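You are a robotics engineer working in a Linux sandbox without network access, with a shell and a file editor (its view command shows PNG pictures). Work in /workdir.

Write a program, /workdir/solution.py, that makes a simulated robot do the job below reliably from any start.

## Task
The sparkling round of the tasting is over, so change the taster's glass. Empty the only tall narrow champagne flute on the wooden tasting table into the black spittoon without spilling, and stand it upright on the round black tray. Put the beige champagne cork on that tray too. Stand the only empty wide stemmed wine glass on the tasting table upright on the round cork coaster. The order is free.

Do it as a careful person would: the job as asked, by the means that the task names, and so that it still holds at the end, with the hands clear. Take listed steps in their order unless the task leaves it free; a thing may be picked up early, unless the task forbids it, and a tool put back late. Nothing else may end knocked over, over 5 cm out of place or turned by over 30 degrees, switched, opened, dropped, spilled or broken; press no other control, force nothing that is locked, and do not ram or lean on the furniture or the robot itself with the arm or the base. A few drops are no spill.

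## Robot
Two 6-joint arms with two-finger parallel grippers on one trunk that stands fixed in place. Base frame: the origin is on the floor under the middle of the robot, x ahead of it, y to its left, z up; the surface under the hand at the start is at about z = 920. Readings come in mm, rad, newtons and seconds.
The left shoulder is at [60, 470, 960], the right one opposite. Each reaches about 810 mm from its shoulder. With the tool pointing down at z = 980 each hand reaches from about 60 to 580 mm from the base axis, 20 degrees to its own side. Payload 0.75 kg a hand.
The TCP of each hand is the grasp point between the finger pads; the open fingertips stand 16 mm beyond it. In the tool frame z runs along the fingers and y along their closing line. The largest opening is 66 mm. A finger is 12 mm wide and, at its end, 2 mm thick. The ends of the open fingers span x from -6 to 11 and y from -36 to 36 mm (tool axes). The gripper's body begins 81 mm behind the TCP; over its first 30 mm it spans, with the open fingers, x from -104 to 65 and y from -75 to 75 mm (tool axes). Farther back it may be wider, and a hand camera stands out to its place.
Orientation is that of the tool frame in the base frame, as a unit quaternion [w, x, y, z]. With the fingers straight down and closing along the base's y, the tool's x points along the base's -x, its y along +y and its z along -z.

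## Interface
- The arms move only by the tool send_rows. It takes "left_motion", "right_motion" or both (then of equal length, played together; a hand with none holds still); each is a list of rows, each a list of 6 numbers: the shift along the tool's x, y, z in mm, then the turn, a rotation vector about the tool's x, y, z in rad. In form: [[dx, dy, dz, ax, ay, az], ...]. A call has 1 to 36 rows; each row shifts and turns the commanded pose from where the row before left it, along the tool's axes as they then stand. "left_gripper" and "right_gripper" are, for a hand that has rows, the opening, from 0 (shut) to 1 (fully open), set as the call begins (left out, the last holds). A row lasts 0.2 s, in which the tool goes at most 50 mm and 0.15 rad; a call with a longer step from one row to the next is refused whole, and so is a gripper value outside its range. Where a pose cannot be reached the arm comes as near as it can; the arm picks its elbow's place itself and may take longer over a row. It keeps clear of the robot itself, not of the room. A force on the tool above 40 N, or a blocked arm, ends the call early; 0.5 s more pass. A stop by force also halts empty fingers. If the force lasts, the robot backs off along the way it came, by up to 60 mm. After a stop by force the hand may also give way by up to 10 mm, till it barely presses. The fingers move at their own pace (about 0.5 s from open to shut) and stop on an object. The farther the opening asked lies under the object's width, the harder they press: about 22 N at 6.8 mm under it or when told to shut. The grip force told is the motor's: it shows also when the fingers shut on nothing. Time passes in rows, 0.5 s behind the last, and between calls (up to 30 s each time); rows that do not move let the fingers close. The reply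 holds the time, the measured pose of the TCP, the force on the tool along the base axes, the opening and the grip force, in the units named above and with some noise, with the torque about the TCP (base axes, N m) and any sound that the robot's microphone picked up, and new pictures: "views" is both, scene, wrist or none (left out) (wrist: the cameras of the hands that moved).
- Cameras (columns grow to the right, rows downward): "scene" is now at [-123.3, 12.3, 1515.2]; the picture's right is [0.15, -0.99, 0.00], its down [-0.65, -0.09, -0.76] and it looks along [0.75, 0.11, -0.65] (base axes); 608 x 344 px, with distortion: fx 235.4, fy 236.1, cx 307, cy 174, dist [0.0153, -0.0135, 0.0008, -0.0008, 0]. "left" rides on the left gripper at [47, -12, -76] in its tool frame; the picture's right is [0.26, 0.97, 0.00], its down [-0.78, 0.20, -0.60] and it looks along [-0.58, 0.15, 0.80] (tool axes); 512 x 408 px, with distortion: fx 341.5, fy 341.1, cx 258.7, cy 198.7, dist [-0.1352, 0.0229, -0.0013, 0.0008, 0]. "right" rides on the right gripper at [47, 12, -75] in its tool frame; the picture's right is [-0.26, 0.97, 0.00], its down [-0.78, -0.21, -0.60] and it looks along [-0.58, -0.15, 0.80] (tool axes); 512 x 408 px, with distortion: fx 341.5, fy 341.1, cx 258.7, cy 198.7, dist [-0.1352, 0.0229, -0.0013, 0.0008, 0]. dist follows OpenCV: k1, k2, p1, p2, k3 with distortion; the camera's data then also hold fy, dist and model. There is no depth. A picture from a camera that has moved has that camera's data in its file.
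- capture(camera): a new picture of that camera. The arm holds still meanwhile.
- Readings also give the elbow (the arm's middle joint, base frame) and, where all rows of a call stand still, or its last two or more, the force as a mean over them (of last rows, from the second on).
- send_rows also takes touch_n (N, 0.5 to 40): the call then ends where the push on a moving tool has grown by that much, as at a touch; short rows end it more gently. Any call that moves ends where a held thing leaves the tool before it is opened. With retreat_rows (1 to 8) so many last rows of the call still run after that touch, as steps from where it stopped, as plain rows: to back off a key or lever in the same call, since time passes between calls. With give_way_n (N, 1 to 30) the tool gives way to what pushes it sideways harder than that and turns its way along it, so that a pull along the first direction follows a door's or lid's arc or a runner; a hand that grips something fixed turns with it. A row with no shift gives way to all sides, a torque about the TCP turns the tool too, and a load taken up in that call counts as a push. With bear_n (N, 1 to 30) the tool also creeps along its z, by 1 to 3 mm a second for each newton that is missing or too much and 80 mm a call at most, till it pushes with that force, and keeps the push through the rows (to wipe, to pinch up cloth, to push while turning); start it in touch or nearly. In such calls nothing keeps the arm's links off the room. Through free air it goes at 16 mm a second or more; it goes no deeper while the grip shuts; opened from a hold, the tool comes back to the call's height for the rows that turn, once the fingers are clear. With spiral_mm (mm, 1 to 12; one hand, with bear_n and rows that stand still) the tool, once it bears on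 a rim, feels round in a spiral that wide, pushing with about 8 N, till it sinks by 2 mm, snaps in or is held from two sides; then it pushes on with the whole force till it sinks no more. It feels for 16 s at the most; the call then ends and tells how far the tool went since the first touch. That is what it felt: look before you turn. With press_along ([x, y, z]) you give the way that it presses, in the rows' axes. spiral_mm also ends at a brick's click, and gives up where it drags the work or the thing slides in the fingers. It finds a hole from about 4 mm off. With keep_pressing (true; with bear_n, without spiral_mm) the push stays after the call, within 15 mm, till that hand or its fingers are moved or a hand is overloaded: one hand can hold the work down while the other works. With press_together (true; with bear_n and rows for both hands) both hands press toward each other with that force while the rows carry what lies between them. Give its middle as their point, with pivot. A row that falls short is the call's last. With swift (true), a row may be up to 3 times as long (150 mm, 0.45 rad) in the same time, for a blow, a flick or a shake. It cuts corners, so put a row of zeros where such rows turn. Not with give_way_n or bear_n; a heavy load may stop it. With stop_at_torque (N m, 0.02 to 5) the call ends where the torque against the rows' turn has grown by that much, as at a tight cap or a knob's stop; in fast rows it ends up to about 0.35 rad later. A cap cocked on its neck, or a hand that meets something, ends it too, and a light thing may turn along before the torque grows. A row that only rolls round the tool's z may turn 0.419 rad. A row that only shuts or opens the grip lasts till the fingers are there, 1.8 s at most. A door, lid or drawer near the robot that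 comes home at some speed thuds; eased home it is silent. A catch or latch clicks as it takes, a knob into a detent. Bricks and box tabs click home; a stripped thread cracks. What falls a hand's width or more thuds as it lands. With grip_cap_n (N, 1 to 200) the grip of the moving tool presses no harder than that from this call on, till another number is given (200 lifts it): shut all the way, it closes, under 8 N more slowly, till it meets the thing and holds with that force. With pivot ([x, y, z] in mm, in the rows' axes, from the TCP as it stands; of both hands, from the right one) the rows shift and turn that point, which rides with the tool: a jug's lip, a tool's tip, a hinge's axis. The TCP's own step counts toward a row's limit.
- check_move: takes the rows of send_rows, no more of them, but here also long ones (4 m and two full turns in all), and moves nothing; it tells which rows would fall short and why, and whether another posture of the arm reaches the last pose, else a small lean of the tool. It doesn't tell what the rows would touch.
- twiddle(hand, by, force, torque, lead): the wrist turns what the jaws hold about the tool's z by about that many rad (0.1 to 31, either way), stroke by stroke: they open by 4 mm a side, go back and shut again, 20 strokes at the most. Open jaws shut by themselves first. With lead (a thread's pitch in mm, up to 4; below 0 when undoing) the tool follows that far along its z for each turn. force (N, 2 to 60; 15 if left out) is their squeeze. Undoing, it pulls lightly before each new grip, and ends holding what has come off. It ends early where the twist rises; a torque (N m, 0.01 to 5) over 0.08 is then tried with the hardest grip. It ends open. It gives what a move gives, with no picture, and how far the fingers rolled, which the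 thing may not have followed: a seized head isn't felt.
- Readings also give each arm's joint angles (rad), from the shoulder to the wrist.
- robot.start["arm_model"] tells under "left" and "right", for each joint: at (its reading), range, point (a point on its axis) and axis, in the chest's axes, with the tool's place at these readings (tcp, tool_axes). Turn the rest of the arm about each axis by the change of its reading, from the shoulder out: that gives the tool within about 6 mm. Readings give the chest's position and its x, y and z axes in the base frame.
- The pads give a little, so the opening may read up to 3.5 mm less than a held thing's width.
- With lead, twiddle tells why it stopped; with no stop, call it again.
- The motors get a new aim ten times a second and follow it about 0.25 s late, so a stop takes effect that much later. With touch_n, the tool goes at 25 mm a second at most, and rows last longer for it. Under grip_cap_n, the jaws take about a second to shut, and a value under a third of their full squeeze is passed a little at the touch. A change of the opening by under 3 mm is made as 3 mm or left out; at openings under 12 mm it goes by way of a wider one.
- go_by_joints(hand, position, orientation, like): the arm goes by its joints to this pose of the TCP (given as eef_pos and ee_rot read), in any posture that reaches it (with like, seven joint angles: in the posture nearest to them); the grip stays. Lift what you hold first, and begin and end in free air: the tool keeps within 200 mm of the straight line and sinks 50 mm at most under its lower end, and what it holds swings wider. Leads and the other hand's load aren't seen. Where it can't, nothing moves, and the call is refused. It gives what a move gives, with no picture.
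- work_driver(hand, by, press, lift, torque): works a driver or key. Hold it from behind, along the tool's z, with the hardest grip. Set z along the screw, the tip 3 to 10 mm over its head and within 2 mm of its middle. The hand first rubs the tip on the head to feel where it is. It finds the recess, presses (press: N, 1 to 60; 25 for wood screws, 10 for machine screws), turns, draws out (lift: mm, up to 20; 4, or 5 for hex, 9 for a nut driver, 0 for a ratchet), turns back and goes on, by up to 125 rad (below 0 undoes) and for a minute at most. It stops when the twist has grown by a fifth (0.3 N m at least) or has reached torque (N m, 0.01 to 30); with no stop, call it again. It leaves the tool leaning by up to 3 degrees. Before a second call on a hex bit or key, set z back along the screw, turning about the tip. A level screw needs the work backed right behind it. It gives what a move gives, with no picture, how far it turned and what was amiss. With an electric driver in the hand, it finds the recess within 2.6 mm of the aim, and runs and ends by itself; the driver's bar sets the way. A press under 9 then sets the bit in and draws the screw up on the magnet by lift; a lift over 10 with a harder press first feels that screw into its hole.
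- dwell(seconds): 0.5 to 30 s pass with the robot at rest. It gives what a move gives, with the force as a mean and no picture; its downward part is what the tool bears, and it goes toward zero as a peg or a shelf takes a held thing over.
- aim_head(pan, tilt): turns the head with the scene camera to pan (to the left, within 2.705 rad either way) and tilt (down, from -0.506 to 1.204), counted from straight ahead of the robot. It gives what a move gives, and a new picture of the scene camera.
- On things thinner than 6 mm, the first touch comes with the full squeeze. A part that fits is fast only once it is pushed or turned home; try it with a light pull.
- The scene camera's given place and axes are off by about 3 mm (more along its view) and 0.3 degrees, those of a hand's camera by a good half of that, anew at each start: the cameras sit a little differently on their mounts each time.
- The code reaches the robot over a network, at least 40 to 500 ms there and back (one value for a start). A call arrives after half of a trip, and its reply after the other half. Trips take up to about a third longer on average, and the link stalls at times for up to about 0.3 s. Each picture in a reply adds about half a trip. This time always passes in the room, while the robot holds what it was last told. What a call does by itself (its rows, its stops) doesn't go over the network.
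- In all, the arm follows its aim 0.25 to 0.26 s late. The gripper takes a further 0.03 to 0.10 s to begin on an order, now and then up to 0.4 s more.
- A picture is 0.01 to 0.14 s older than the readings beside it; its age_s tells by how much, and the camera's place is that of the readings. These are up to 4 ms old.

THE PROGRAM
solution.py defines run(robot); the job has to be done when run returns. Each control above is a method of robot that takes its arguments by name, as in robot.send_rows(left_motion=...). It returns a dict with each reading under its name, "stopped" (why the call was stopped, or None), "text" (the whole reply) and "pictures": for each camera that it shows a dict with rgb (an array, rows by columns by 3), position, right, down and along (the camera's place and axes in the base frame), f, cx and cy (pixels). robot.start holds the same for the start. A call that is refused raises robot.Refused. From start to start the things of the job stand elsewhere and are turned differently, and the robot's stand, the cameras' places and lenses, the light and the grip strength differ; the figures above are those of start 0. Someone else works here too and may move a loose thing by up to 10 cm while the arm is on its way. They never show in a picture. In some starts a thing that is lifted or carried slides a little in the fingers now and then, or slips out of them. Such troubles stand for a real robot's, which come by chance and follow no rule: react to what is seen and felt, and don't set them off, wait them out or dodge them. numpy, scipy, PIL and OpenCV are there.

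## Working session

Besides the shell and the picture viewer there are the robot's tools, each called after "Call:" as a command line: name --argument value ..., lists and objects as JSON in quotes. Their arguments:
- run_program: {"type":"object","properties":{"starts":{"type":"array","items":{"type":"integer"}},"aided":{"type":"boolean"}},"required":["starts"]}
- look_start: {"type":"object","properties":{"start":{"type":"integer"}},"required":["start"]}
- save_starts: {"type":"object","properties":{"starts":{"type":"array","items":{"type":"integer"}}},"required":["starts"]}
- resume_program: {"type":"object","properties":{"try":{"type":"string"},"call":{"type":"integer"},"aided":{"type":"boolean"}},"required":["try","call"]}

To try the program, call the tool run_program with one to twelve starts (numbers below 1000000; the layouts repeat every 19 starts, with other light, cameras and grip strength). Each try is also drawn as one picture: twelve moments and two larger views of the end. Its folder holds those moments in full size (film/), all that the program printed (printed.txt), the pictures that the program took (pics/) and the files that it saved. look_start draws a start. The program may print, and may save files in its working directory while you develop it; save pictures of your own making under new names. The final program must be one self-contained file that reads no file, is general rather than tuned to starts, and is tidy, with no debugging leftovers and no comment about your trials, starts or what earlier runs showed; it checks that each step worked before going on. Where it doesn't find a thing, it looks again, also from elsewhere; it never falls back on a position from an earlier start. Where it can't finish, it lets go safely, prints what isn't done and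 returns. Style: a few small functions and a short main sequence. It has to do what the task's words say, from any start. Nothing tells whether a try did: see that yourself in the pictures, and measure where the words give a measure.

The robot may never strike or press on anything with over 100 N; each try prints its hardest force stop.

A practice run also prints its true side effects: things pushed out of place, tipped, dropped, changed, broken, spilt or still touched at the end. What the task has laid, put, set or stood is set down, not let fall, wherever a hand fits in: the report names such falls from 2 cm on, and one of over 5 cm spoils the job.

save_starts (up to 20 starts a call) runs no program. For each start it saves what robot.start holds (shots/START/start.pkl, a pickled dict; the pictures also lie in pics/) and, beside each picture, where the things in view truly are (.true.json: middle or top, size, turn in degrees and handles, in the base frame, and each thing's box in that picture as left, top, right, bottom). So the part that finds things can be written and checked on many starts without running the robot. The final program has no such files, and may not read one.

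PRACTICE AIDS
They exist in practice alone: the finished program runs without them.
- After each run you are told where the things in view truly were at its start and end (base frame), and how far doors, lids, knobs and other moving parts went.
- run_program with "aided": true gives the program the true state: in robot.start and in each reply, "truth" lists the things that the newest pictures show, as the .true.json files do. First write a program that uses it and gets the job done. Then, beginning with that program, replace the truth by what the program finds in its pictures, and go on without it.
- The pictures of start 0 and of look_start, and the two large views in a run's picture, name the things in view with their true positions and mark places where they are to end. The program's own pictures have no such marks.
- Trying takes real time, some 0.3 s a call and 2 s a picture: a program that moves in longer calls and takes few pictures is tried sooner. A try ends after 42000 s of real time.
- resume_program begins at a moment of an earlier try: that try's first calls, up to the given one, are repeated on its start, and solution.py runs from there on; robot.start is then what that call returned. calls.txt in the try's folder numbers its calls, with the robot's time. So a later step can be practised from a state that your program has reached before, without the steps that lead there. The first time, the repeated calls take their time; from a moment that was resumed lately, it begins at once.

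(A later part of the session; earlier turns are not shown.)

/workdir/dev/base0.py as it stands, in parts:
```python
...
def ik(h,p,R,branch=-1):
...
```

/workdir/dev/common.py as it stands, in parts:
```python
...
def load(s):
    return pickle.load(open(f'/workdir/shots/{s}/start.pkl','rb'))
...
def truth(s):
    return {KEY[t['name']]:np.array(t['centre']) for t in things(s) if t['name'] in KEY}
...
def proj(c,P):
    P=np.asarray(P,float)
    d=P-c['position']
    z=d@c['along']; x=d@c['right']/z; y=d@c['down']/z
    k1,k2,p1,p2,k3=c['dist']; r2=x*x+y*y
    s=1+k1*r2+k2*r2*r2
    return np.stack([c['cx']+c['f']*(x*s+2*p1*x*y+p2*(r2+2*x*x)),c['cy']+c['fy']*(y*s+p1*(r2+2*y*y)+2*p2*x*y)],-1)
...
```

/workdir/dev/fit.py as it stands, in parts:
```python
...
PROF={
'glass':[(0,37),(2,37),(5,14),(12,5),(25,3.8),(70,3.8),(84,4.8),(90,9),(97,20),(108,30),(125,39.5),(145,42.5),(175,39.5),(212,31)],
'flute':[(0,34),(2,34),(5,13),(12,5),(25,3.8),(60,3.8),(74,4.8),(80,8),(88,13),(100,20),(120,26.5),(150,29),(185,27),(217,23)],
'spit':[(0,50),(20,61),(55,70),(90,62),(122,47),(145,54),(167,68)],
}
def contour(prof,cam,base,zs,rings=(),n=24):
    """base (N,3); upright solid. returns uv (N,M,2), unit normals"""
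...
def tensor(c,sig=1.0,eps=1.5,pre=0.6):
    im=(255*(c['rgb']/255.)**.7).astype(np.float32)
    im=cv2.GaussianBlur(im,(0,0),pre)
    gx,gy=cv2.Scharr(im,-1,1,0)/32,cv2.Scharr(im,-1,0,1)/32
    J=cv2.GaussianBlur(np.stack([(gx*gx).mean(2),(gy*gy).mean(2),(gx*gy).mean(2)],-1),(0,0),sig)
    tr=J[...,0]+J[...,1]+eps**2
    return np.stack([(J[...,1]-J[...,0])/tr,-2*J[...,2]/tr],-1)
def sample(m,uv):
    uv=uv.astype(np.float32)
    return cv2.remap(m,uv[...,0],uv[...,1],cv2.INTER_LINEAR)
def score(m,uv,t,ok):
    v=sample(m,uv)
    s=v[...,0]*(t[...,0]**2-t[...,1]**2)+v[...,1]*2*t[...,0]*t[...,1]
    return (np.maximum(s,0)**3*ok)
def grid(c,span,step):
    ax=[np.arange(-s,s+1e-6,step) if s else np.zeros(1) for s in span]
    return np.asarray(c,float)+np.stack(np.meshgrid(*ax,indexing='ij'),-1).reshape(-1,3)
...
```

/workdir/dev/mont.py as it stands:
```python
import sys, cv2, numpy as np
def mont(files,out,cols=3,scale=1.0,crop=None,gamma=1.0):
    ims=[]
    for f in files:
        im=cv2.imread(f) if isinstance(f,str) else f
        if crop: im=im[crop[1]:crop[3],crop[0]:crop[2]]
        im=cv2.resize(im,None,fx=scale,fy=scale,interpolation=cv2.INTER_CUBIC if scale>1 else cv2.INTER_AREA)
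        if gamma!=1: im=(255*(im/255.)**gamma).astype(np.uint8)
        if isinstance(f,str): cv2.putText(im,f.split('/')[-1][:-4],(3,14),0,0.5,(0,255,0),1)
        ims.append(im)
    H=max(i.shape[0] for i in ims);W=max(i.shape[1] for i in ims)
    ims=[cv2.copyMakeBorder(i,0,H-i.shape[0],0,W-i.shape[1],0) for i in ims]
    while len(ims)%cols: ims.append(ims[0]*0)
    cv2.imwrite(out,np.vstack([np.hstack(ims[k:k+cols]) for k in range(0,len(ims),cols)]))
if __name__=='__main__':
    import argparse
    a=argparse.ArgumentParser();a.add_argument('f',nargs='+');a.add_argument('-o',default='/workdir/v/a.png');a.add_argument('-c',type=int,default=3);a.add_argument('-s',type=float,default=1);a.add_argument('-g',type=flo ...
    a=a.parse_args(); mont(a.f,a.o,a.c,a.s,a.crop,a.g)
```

```bash
cd /workdir; cat >> dev/common.py <<'E'
def joint_axes(model,q):
    R=np.eye(3);t=np.zeros(3);A=[];P=[]
    for i in (0,1,3,4,5,6):
        a=np.array(model['axis'][i]);p=np.array(model['point'][i])+[0,0,960]
        A.append(R@a);P.append(R@p+t)
        Q=Rot.from_rotvec(a*(q[i]-model['at'][i])).as_matrix(); t=t+R@(p-Q@p);R=R@Q
    return np.array(A),np.array(P),R@(np.array(model['tcp'])+[0,0,960])+t
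E
cat > /tmp/o.py <<'E'
import sys; sys.path.insert(0,'/workdir/dev')
from common import *
for s in (9,18):
  B=pickle.load(open(f'/workdir/runs/003_start{s}/ba.pkl','rb')); M=load(s)['arm_model']
  for h in('left','right'):
    D=[b for b in B if b[0]==h and np.abs(b[4]).max()<10]
    A=np.array([joint_axes(M[h],r[h+'_joint angles'])[0].T for _,r,*_ in D]); y=np.degrees([b[3] for b in D])
    J=A.reshape(-1,6); lam=np.diag([.05,.05,.05,.01,.01,.01])
    e=np.linalg.lstsq(np.r_[J,lam],np.r_[y.ravel(),np.zeros(6)],rcond=None)[0]
    print(s,h,'offsets',e,'fk check',joint_axes(M[h],D[0][1][h+'_joint angles'])[2]-D[0][1][h+'_eef_pos'])
    res=y-A@e
    for b,a,rr in zip(D,A,res):
        q=np.array(b[1][h+'_joint angles']); print('   ',q[4:],rr,'in wrist joints',np.linalg.solve(a[:,3:],rr))
E
python3 /tmp/o.py
```

```text
9 left offsets [-0.01  0.2   0.2  -1.34  0.12 -3.26] fk check [-0.17  0.18 -0.42]
    [ 0.   -0.55 -0.01] [0.   0.03 0.01] in wrist joints [0.01 0.02 0.02]
    [ 0.02 -0.49 -0.02] [-0.    0.04  0.02] in wrist joints [0.03 0.03 0.02]
    [ 0.01 -0.46 -0.01] [-0.03  0.06 -0.  ] in wrist joints [-0.04  0.02  0.09]
    [ 0.01 -0.52 -0.01] [-0.    0.06 -0.03] in wrist joints [-0.07  0.04  0.1 ]
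    [-0.02  0.27  0.02] [-0.03  0.04 -0.06] in wrist joints [ 0.27  0.01 -0.25]
    [-0.01 -0.27  0.  ] [-0.01  0.03  0.02] in wrist joints [0.02 0.02 0.02]
    [ 1.08 -0.8  -0.74] [ 0.06 -0.22 -0.12] in wrist joints [-0.25 -0.07  0.  ]
    [ 0.97 -0.72 -0.69] [ 0.06 -0.17 -0.09] in wrist joints [-0.19 -0.06 -0.  ]
    [ 1.1  -0.78 -0.78] [ 0.07 -0.21 -0.13] in wrist joints [-0.24 -0.06 -0.01]
    [-1.23 -0.89  0.82] [-0.11 -0.    0.15] in wrist joints [ 0.22  0.03 -0.07]
    [-1.14 -0.81  0.8 ] [-0.05  0.03  0.11] in wrist joints [ 0.13  0.04 -0.02]
    [-1.3  -0.89  0.91] [-0.14  0.07  0.13] in wrist joints [0.19 0.01 0.02]
    [-0.   -0.48  0.  ] [-0.04 -0.01 -0.01] in wrist joints [-0.04 -0.04  0.05]
9 right offsets [-0.15  0.07  0.07 -0.36  0.72  0.91] fk check [0.42 0.19 0.77]
    [-0.01 -0.5   0.01] [-0.   -0.01  0.02] in wrist joints [-0.04 -0.    0.03]
    [-0.02 -0.5   0.02] [-0.03  0.02  0.01] in wrist joints [-0.01  0.04 -0.01]
    [ 0.  -0.5 -0. ] [-0.01  0.03  0.08] in wrist joints [-0.17  0.03  0.13]
    [ 0.01 -0.6  -0.01] [-0.04 -0.02  0.01] in wrist joints [-0.    0.01 -0.04]
    [ 0.01  0.33 -0.01] [ 0.1  -0.17  0.01] in wrist joints [-0.02 -0.2  -0.01]
    [-0.02 -0.21  0.02] [ 0.01 -0.02  0.  ] in wrist joints [ 0.01 -0.02 -0.02]
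    [ 1.21 -0.93 -0.75] [-0.12 -0.24  0.25] in wrist joints [-0.35 -0.01 -0.03]
    [ 1.22 -0.93 -0.77] [-0.09 -0.22  0.3 ] in wrist joints [-0.38  0.04  0.01]
    [-1.35 -1.04  0.79] [ 0.2   0.07 -0.26] in wrist joints [0.3  0.05 0.06]
    [-1.17 -0.94  0.71] [ 0.11  0.1  -0.2 ] in wrist joints [0.2  0.07 0.06]
    [-1.41 -1.06  0.87] [ 0.25  0.03 -0.25] in wrist joints [0.34 0.02 0.02]
    [ 0.01 -0.46 -0.01] [ 0.03 -0.02  0.03] in wrist joints [-0.08 -0.03  0.08]
18 left offsets [-0.01 -0.16 -0.16 -0.75  1.71  0.17] fk check [ 0.13  0.14 -0.22]
    [-0.02 -0.57  0.01] [-0.01 -0.    0.05] in wrist joints [ 0.1  -0.01 -0.07]
    [ 0.02 -0.5  -0.01] [-0.01 -0.    0.05] in wrist joints [ 0.09 -0.01 -0.06]
    [ 0.02 -0.48 -0.01] [-0.01  0.01  0.02] in wrist joints [ 0.04 -0.   -0.02]
    [ 0.01 -0.55 -0.01] [-0.02  0.03 -0.03] in wrist joints [-0.06  0.01  0.08]
    [ 0.03  0.26 -0.04] [-0.07 -0.18 -0.09] in wrist joints [ 0.14 -0.18 -0.25]
    [ 0.04 -0.28 -0.03] [ 0.05 -0.06  0.11] in wrist joints [ 0.48 -0.02 -0.49]
    [ 1.09 -0.84 -0.72] [ 0.05 -0.02 -0.09] in wrist joints [-0.08  0.05 -0.03]
    [ 0.96 -0.78 -0.65] [ 0.04 -0.01 -0.13] in wrist joints [-0.13  0.08  0.02]
    [ 1.12 -0.84 -0.75] [ 0.04  0.   -0.09] in wrist joints [-0.07  0.07 -0.01]
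    [-1.25 -0.94  0.79] [-0.02  0.06  0.07] in wrist joints [0.05 0.04 0.05]
    [-1.13 -0.85  0.74] [-0.02  0.08  0.04] in wrist joints [0.02 0.02 0.08]
    [-1.32 -0.95  0.87] [-0.05  0.04  0.03] in wrist joints [ 0.04 -0.01  0.03]
    [ 0.01 -0.5  -0.  ] [-0.05 -0.01  0.05] in wrist joints [ 0.09 -0.04 -0.03]
18 right offsets [ 1.03 -0.16 -0.16 -4.07  0.43  0.69] fk check [ 0.36 -0.2  -0.01]
    [-0.02 -0.56  0.01] [ 0.01  0.   -0.  ] in wrist joints [ 0.   -0.    0.01]
    [ 0.02 -0.52 -0.01] [ 0.02  0.01 -0.01] in wrist joints [ 0.   -0.01  0.02]
    [ 0.01 -0.49 -0.01] [ 0.02  0.03 -0.01] in wrist joints [-0.    0.01  0.03]
    [-0.   -0.56 -0.  ] [-0.03  0.    0.01] in wrist joints [-0.01  0.02 -0.01]
    [ 0.03  0.27 -0.03] [0.11 0.05 0.01] in wrist joints [ 0.25 -0.04 -0.15]
    [ 0.01 -0.28 -0.01] [0.06 0.03 0.01] in wrist joints [-0.12 -0.01  0.17]
    [ 1.1  -0.84 -0.72] [-0.04 -0.04  0.  ] in wrist joints [-0.01 -0.02 -0.05]
    [ 0.98 -0.77 -0.66] [-0.   -0.04  0.  ] in wrist joints [-0.03 -0.03  0.  ]
    [ 1.13 -0.84 -0.76] [-0.04 -0.04  0.  ] in wrist joints [-0.01 -0.02 -0.04]
    [-1.25 -0.95  0.79] [-0.05 -0.02 -0.01] in wrist joints [-0.02  0.04 -0.02]
    [-1.13 -0.86  0.74] [-0.05 -0.   -0.01] in wrist joints [-0.02  0.05 -0.  ]
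    [-1.32 -0.95  0.87] [-0.03 -0.02  0.01] in wrist joints [-0.02  0.01 -0.02]
    [ 0.01 -0.5  -0.01] [0.01 0.01 0.  ] in wrist joints [-0.01  0.    0.02]
```

```bash
cd /workdir; cat > /tmp/o.py <<'E'
import sys; sys.path.insert(0,'/workdir/dev')
from common import *
from base0 import ik
J=[0,1,3,4,5,6]
for run,s in (('003_start9',9),('003_start18',18)):
  L=pickle.load(open(f'/workdir/runs/{run}/log.pkl','rb')); M=load(s)['arm_model']
  for h in('left','right'):
    X=[];Y=[];prev=None;dirs=np.zeros(6)
    for tag,hh,p,R,r in L:
        if hh!=h: continue
        q=np.array(r[h+'_joint angles']); qc=ik(h,p,R,np.sign(q[5]))[J]; qm=q[J]
        A,P,tcp=joint_axes(M[h],q); m=[(P[2]+P[1])/2,(P[2]+P[4])/2,(P[4]+tcp)/2]
        tq=np.array([sum(np.cross(m[k]-P[j],[0,0,-1])@A[j]*[.8,.9,.9][k] for k in range([0,0,1,2,2,2][j],3)) for j in range(6)])/100
        if prev is not None:
            d=qc-prev
            if s==18 and h=='right': print(tag,'err mrad',((qm-qc)*1000).round(0),'move',(d*1000).round(0),'tq',tq.round(1))
            if tag=='go': X.append((d,tq));Y.append(qm-qc)
        prev=qc
    Y=np.array(Y)*1000;d=np.array([x[0] for x in X]);tq=np.array([x[1] for x in X])
    for j in range(6):
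        k=np.abs(d[:,j])>.02; A=np.c_[-np.sign(d[k,j]),tq[k,j],np.ones(k.sum())]; c=np.linalg.lstsq(A,Y[k,j],rcond=None)[0]
        print(s,h,j,'fric,sag,const',c,'res',np.std(Y[k,j]-A@c).round(1))
E
python3 /tmp/o.py
```

```text
9 left 0 fric,sag,const [ 5.583  0.    -1.398] res 2.6
9 left 1 fric,sag,const [19.374  1.586 10.245] res 3.8
9 left 2 fric,sag,const [11.211 -0.019  3.543] res 2.0
9 left 3 fric,sag,const [20.147 14.172  2.741] res 23.7
9 left 4 fric,sag,const [ 6.382 -3.074  5.543] res 3.6
9 left 5 fric,sag,const [     17.117 -454536.941     143.746] res 19.3
9 right 0 fric,sag,const [ 7.468  0.    -0.582] res 5.3
9 right 1 fric,sag,const [13.682  2.344  1.482] res 4.1
9 right 2 fric,sag,const [ 8.377  4.092 -8.31 ] res 3.4
9 right 3 fric,sag,const [ 2.388 -1.662 -8.906] res 12.9
9 right 4 fric,sag,const [  6.832 -22.377  22.563] res 6.9
9 right 5 fric,sag,const [    -3.633 356892.301   -126.825] res 7.4
18 left 0 fric,sag,const [ 4.866  0.    -0.787] res 1.9
18 left 1 fric,sag,const [16.82   1.505  6.378] res 1.3
18 left 2 fric,sag,const [9.947 1.172 3.388] res 2.6
18 left 3 fric,sag,const [14.599  7.47   3.982] res 16.0
18 left 4 fric,sag,const [ 7.483  4.817 -1.547] res 5.9
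18 left 5 fric,sag,const [    13.217 -50223.798     -4.251] res 15.7
go err mrad [ 1.  1.  7. -0.  3.  0.] move [  0. 208.  -4.   0. -81.  -0.] tq [ 0.   3.2  3.7 -0.   0.9 -0. ]
fix err mrad [ -2.   8.  14. -13.   2.   8.] move [ -3.  -6. -12.  -6.  18.   4.] tq [ 0.   3.2  3.7 -0.   0.9 -0. ]
go err mrad [-1.  2. 13.  5. -4. -3.] move [   3.  144. -126.    6.   34.   -4.] tq [ 0.   4.1  3.7  0.   0.9 -0. ]
fix err mrad [-0.  9. 16.  8. -8. -6.] move [  4.  -5. -19.   8.  23.  -6.] tq [ 0.   4.2  3.7  0.   0.9 -0. ]
go err mrad [  5.  -2.  17.  10.  -1. -12.] move [ -4.  94. -84.  -8.  -9.   6.] tq [ 0.   4.7  3.7  0.   0.9 -0. ]
fix err mrad [  6.   3.  15.  11.  -5. -12.] move [ -3.  -3. -24.  -6.  27.   5.] tq [ 0.   4.8  3.8  0.   0.9 -0. ]
go err mrad [ 3. -2. 13. -0. 16. -2.] move [   3.   94.  -45.    6. -102.   -5.] tq [ 0.   5.3  3.7 -0.   0.9 -0. ]
fix err mrad [ 5.  6. 11.  4.  4. -7.] move [ -4.  -6. -24.  -7.  29.   5.] tq [ 0.   5.4  3.7 -0.   0.9 -0. ]
go err mrad [ -4.  35.  11.  37.  -8. -44.] move [   4. -386.  -71.    7.  771.   -5.] tq [ 0.   3.8  4.6 -0.   0.8 -0. ]
fix err mrad [ -4.  35.  12.  31.  -5. -34.] move [  0. -25. -42.  -1.  67.   1.] tq [ 0.   3.7  4.6 -0.   0.8 -0. ]
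go err mrad [ -4.  -1.  -8. -12.  15.   9.] move [  -0.  119.  266.    1. -559.   -1.] tq [ 0.   3.8  4.1 -0.   0.8 -0. ]
fix err mrad [-2.  1. -6.  4. 10. -3.] move [ 3. -0.  3. 10. -3. -9.] tq [ 0.   3.8  4.1  0.   0.8 -0. ]
go err mrad [ -9.  -2.  15. -11.  16.   6.] move [ 402.  197.  -50. 1074. -574. -688.] tq [ 0.   4.4  3.5  0.4  0.7 -0. ]
fix err mrad [-6.  9. 14. -5.  5.  6.] move [  2.  -8. -20.  24.  11. -34.] tq [ 0.   4.5  3.5  0.4  0.7 -0. ]
go err mrad [10.  1. 16. 15. -5. -9.] move [-118.  141. -106. -151.   55.  100.] tq [ 0.   5.4  3.5  0.4  0.7 -0. ]
fix err mrad [ 7.  5. 13.  7. -1. -3.] move [ -9.  -4. -24.  14.  21. -28.] tq [ 0.   5.4  3.6  0.4  0.7 -0. ]
go err mrad [-3. 29. -2.  3.  7. -1.] move [ 125. -129.  151.  114.  -88.  -39.] tq [ 0.   4.6  3.4  0.4  0.7 -0. ]
fix err mrad [ 2. 30. 10.  8. -4. -4.] move [  3. -39. -11.  42.  21. -60.] tq [ 0.   4.4  3.5  0.4  0.6 -0. ]
go err mrad [  7.  -2.  21.  12.  10. -13.] move [ -877.    93.   -56. -2360.  -115.  1524.] tq [ 0.   4.7  3.4 -0.5  0.6 -0. ]
fix err mrad [ 6.  3. 21.  5.  2. -8.] move [ -3.  -3. -23. -21.   6.  31.] tq [ 0.   4.8  3.5 -0.5  0.6 -0. ]
go err mrad [-3.  2. 17. -0. -3. -3.] move [131. 119. -88. 140.  76. -82.] tq [ 0.   5.6  3.5 -0.4  0.7 -0. ]
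fix err mrad [-5.  9. 16.  2. -1. -6.] move [  4.  -5. -24. -18.  15.  33.] tq [ 0.   5.6  3.5 -0.4  0.7 -0. ]
go err mrad [ 11.  33.   1.  10.  11. -11.] move [-161. -155.  144. -149. -108.   66.] tq [ 0.   4.7  3.4 -0.5  0.6 -0. ]
fix err mrad [  5.  34.  16.   7.   1. -12.] move [ -8. -39. -13. -41.   8.  62.] tq [ 0.   4.5  3.5 -0.5  0.6 -0. ]
go err mrad [-11.  28.   0. -23.  -6.  10.] move [ 507. -153.  220. 1323.  417. -878.] tq [ 0.   3.7  3.8 -0.   0.9 -0. ]
fix err mrad [-6. 30. 13. -8. -7.  7.] move [ 10. -37. -13.  20.  50. -16.] tq [ 0.   3.6  3.9  0.   0.9 -0. ]
go err mrad [-1. 29. 17. -9. -6. 17.] move [   0. -229. -370. -104.  600.  102.] tq [ 0.   3.1  4.9  0.   0.9 -0. ]
joints err mrad [ 2. -1. 16.  0. -6.  3.] move [-748.  213. -781.   84. 1928.  -86.] tq [ 0.   3.   3.6  0.  -0.   0. ]
18 right 0 fric,sag,const [7.917 0.    1.35 ] res 2.7
18 right 1 fric,sag,const [15.805  0.426 13.488] res 2.1
18 right 2 fric,sag,const [ 8.987 -2.777 17.022] res 2.9
18 right 3 fric,sag,const [ 7.432 -0.853 -0.269] res 9.8
18 right 4 fric,sag,const [ 8.259 -1.149  3.929] res 3.5
18 right 5 fric,sag,const [     2.078 287232.493     24.862] res 8.0
```

```bash
cd /workdir; cat > /tmp/o.py <<'E'
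import sys; sys.path.insert(0,'/workdir/dev')
from fit import *
from mont import mont
# mean edge picture in the (radius, height) plane, from bundle-adjusted views
def rz(c,base,prof,zs,drs,m):
    out=[]
    for dr in drs:
        uv,t,ok=contour(np.array(prof,float)+[0,dr],c,base[None],zs); out.append(sample(m,uv)[0]*ok[0])
    return np.array(out)
def ridge(c):
    g=(255*(c['rgb']/255.)**.7).astype(np.float32).mean(2)
    return np.hypot(cv2.Scharr(g,-1,1,0),cv2.Scharr(g,-1,0,1))/32
ims=[]
for s in (9,18):
  T=truth(s); B=pickle.load(open(f'/workdir/runs/003_start{s}/ba.pkl','rb'))
  for h,name in(('left','glass'),('right','flute'),('left','spit'),('right','spit')):
    D=[b[2] for b in B if b[0]==h and np.abs(b[4]).max()<10]; ms=[tensor(c,.7) for c in D]; top=PROF[name][-1][0]; zs=np.arange(20,top,3.)
    b0=np.r_[T[name][:2],920];b=b0
    for sp,st in((12,3),(3,1),(1,.33)):
        G=grid(b,(sp,)*3,st); sc=sum(score(m,*contour(PROF[name],c,G,zs,[top])).mean(1) for c,m in zip(D,ms)); b=G[sc.argmax()]
    print(s,h,name,b-b0,sc.max()/len(D))
    zs=np.arange(0,top+.1,.5);drs=np.arange(-8,8.01,.25); f=PchipInterpolator(*np.array(PROF[name],float).T)
    E=sum(np.sqrt(rz(c,b,PROF[name],zs,drs,ridge(c))) for c in D); n=len(zs)
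    E=np.r_[E[::-1,:n],E[:1,:n]*0,E[:,n:]].T[::-1]; E=cv2.blur(E,(1,5));E=(E/np.percentile(E,98,axis=1)[:,None].clip(1e-3)*255).clip(0,255).astype(np.uint8)
    im=cv2.cvtColor(cv2.resize(E,None,fx=1.6,fy=2),cv2.COLOR_GRAY2BGR)
    for z in range(0,top,20):
        y=int((top-z)*4)
        cv2.putText(im,str(z),(92,y),0,.4,(0,255,0))
        for x in(32.5,98.5): cv2.circle(im,(int(x*1.6),y),2,(0,0,255),-1)
    ims.append(im)
mont(ims,'/workdir/v/a.png',8)
E
python3 /tmp/o.py
```

```text
9 left glass [1.66 0.32 5.32] 0.3113835135919757
9 right flute [4.99 2.32 5.  ] 0.4223517971105752
9 left spit [ 1.99 -3.68  4.32] 0.4768018417130915
9 right spit [5.98 1.65 3.32] 0.39264452204633177
18 left glass [-6.    2.32  0.98] 0.2666288901795174
18 right flute [ 3.65 -5.68  6.32] 0.37199441406212164
18 left spit [-2.35 -1.    0.99] 0.5526454442949758
18 right spit [ 2.98 -5.68  4.99] 0.350585882985126
```

View /workdir/v/a.png

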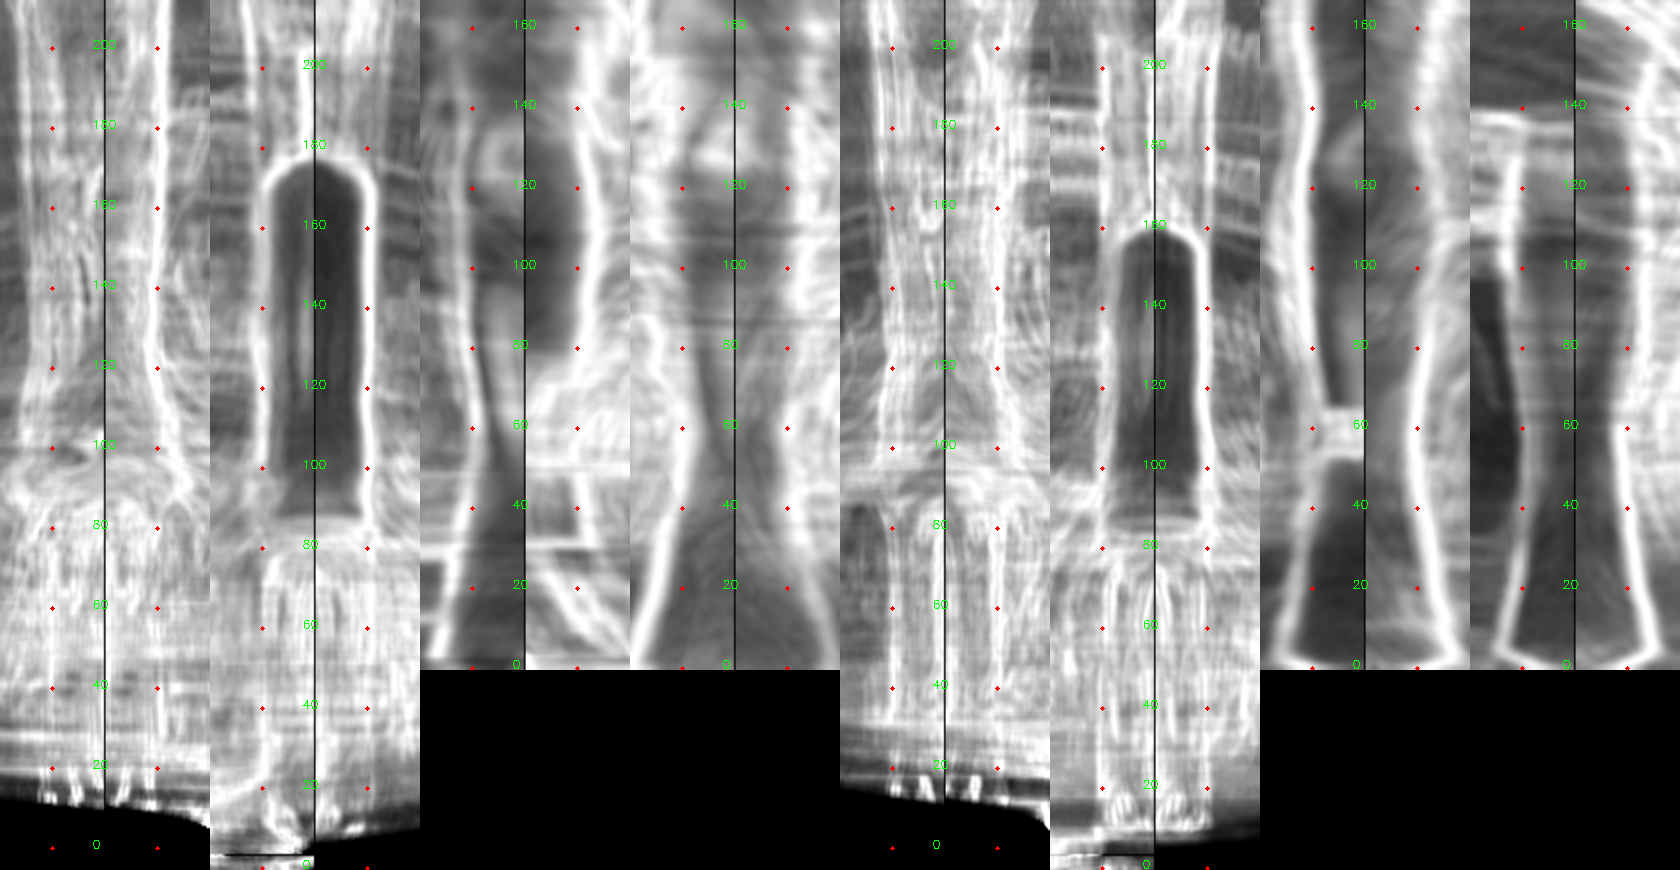

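Call:
save_starts --starts '[19,20,21,22,23,24,25,26,27,28,29,30,31,32,33,34,35,36,37,38]'

```text
shots/19: start.pkl, pics/000_scene.true.json, pics/000_right.true.json, pics/000_left.true.json
shots/20: start.pkl, pics/000_scene.true.json, pics/000_right.true.json, pics/000_left.true.json
shots/21: start.pkl, pics/000_scene.true.json, pics/000_right.true.json, pics/000_left.true.json
shots/22: start.pkl, pics/000_scene.true.json, pics/000_right.true.json, pics/000_left.true.json
shots/23: start.pkl, pics/000_scene.true.json, pics/000_right.true.json, pics/000_left.true.json
shots/24: start.pkl, pics/000_scene.true.json, pics/000_right.true.json, pics/000_left.true.json
shots/25: start.pkl, pics/000_scene.true.json, pics/000_right.true.json, pics/000_left.true.json
shots/26: start.pkl, pics/000_scene.true.json, pics/000_right.true.json, pics/000_left.true.json
shots/27: start.pkl, pics/000_scene.true.json, pics/000_right.true.json, pics/000_left.true.json
shots/28: start.pkl, pics/000_scene.true.json, pics/000_right.true.json, pics/000_left.true.json
shots/29: start.pkl, pics/000_scene.true.json, pics/000_right.true.json, pics/000_left.true.json
shots/30: start.pkl, pics/000_scene.true.json, pics/000_right.true.json, pics/000_left.true.json
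shots/31: start.pkl, pics/000_scene.true.json, pics/000_right.true.json, pics/000_left.true.json
shots/32: start.pkl, pics/000_scene.true.json, pics/000_right.true.json, pics/000_left.true.json
shots/33: start.pkl, pics/000_scene.true.json, pics/000_right.true.json, pics/000_left.true.json
shots/34: start.pkl, pics/000_scene.true.json, pics/000_right.true.json, pics/000_left.true.json
shots/35: start.pkl, pics/000_scene.true.json, pics/000_right.true.json, pics/000_left.true.json
shots/36: start.pkl, pics/000_scene.true.json, pics/000_right.true.json, pics/000_left.true.json
shots/37: start.pkl, pics/000_scene.true.json, pics/000_right.true.json, pics/000_left.true.json
shots/38: start.pkl, pics/000_scene.true.json, pics/000_right.true.json, pics/000_left.true.json
```

Call:
save_starts --starts '[39,40,41,42,43,44,45,46,47,48,49,50,51,52,53,54,55,56,57,58]'

```text
shots/39: start.pkl, pics/000_scene.true.json, pics/000_right.true.json, pics/000_left.true.json
shots/40: start.pkl, pics/000_scene.true.json, pics/000_right.true.json, pics/000_left.true.json
shots/41: start.pkl, pics/000_scene.true.json, pics/000_right.true.json, pics/000_left.true.json
shots/42: start.pkl, pics/000_scene.true.json, pics/000_right.true.json, pics/000_left.true.json
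shots/43: start.pkl, pics/000_scene.true.json, pics/000_right.true.json, pics/000_left.true.json
shots/44: start.pkl, pics/000_scene.true.json, pics/000_right.true.json, pics/000_left.true.json
shots/45: start.pkl, pics/000_scene.true.json, pics/000_right.true.json, pics/000_left.true.json
shots/46: start.pkl, pics/000_scene.true.json, pics/000_right.true.json, pics/000_left.true.json
shots/47: start.pkl, pics/000_scene.true.json, pics/000_right.true.json, pics/000_left.true.json
shots/48: start.pkl, pics/000_scene.true.json, pics/000_right.true.json, pics/000_left.true.json
shots/49: start.pkl, pics/000_scene.true.json, pics/000_right.true.json, pics/000_left.true.json
shots/50: start.pkl, pics/000_scene.true.json, pics/000_right.true.json, pics/000_left.true.json
shots/51: start.pkl, pics/000_scene.true.json, pics/000_right.true.json, pics/000_left.true.json
shots/52: start.pkl, pics/000_scene.true.json, pics/000_right.true.json, pics/000_left.true.json
shots/53: start.pkl, pics/000_scene.true.json, pics/000_right.true.json, pics/000_left.true.json
shots/54: start.pkl, pics/000_scene.true.json, pics/000_right.true.json, pics/000_left.true.json
shots/55: start.pkl, pics/000_scene.true.json, pics/000_right.true.json, pics/000_left.true.json
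shots/56: start.pkl, pics/000_scene.true.json, pics/000_right.true.json, pics/000_left.true.json
shots/57: start.pkl, pics/000_scene.true.json, pics/000_right.true.json, pics/000_left.true.json
shots/58: start.pkl, pics/000_scene.true.json, pics/000_right.true.json, pics/000_left.true.json
```

```bash
cd /workdir; cat > /tmp/o.py <<'E'
import sys; sys.path.insert(0,'/workdir/dev')
from fit import *
from mont import mont
for s in (0,19,38,57,4,23,42): print(s,{k:tuple(v[:2].astype(int).tolist()) for k,v in truth(s).items()})
ims=[]
for s in range(19,55):
    c=load(s)['pictures']['scene']; g=truth(s)['glass']
    u,v=proj(c,g).astype(int); im=c['rgb'][max(v-48,0):v+48,u-32:u+32,::-1]
    im=cv2.resize(im,None,fx=3,fy=3,interpolation=cv2.INTER_CUBIC); im=(255*(im/255.)**.7).astype(np.uint8); cv2.putText(im,str(s),(3,14),0,.5,(0,255,0)); ims.append(im)
mont(ims,'/workdir/v/a.png',9)
E
python3 /tmp/o.py
```

```text
0 {'flute': (394, 142), 'spit': (641, 201), 'tray': (491, -110), 'cork': (303, 19), 'glass': (487, 303), 'coaster': (348, 303)}
19 {'flute': (394, 142), 'spit': (641, 201), 'tray': (491, -110), 'cork': (303, 19), 'glass': (487, 303), 'coaster': (348, 303)}
38 {'flute': (394, 142), 'spit': (641, 201), 'tray': (491, -110), 'cork': (303, 19), 'glass': (487, 303), 'coaster': (348, 303)}
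57 {'flute': (394, 142), 'spit': (641, 201), 'tray': (491, -110), 'cork': (303, 19), 'glass': (487, 303), 'coaster': (348, 303)}
4 {'flute': (368, 220), 'spit': (687, 243), 'tray': (515, -79), 'cork': (296, 41), 'glass': (495, 214), 'coaster': (292, 384)}
23 {'flute': (368, 220), 'spit': (687, 243), 'tray': (515, -79), 'cork': (296, 41), 'glass': (495, 214), 'coaster': (292, 384)}
42 {'flute': (368, 220), 'spit': (687, 243), 'tray': (515, -79), 'cork': (296, 41), 'glass': (495, 214), 'coaster': (292, 384)}
```

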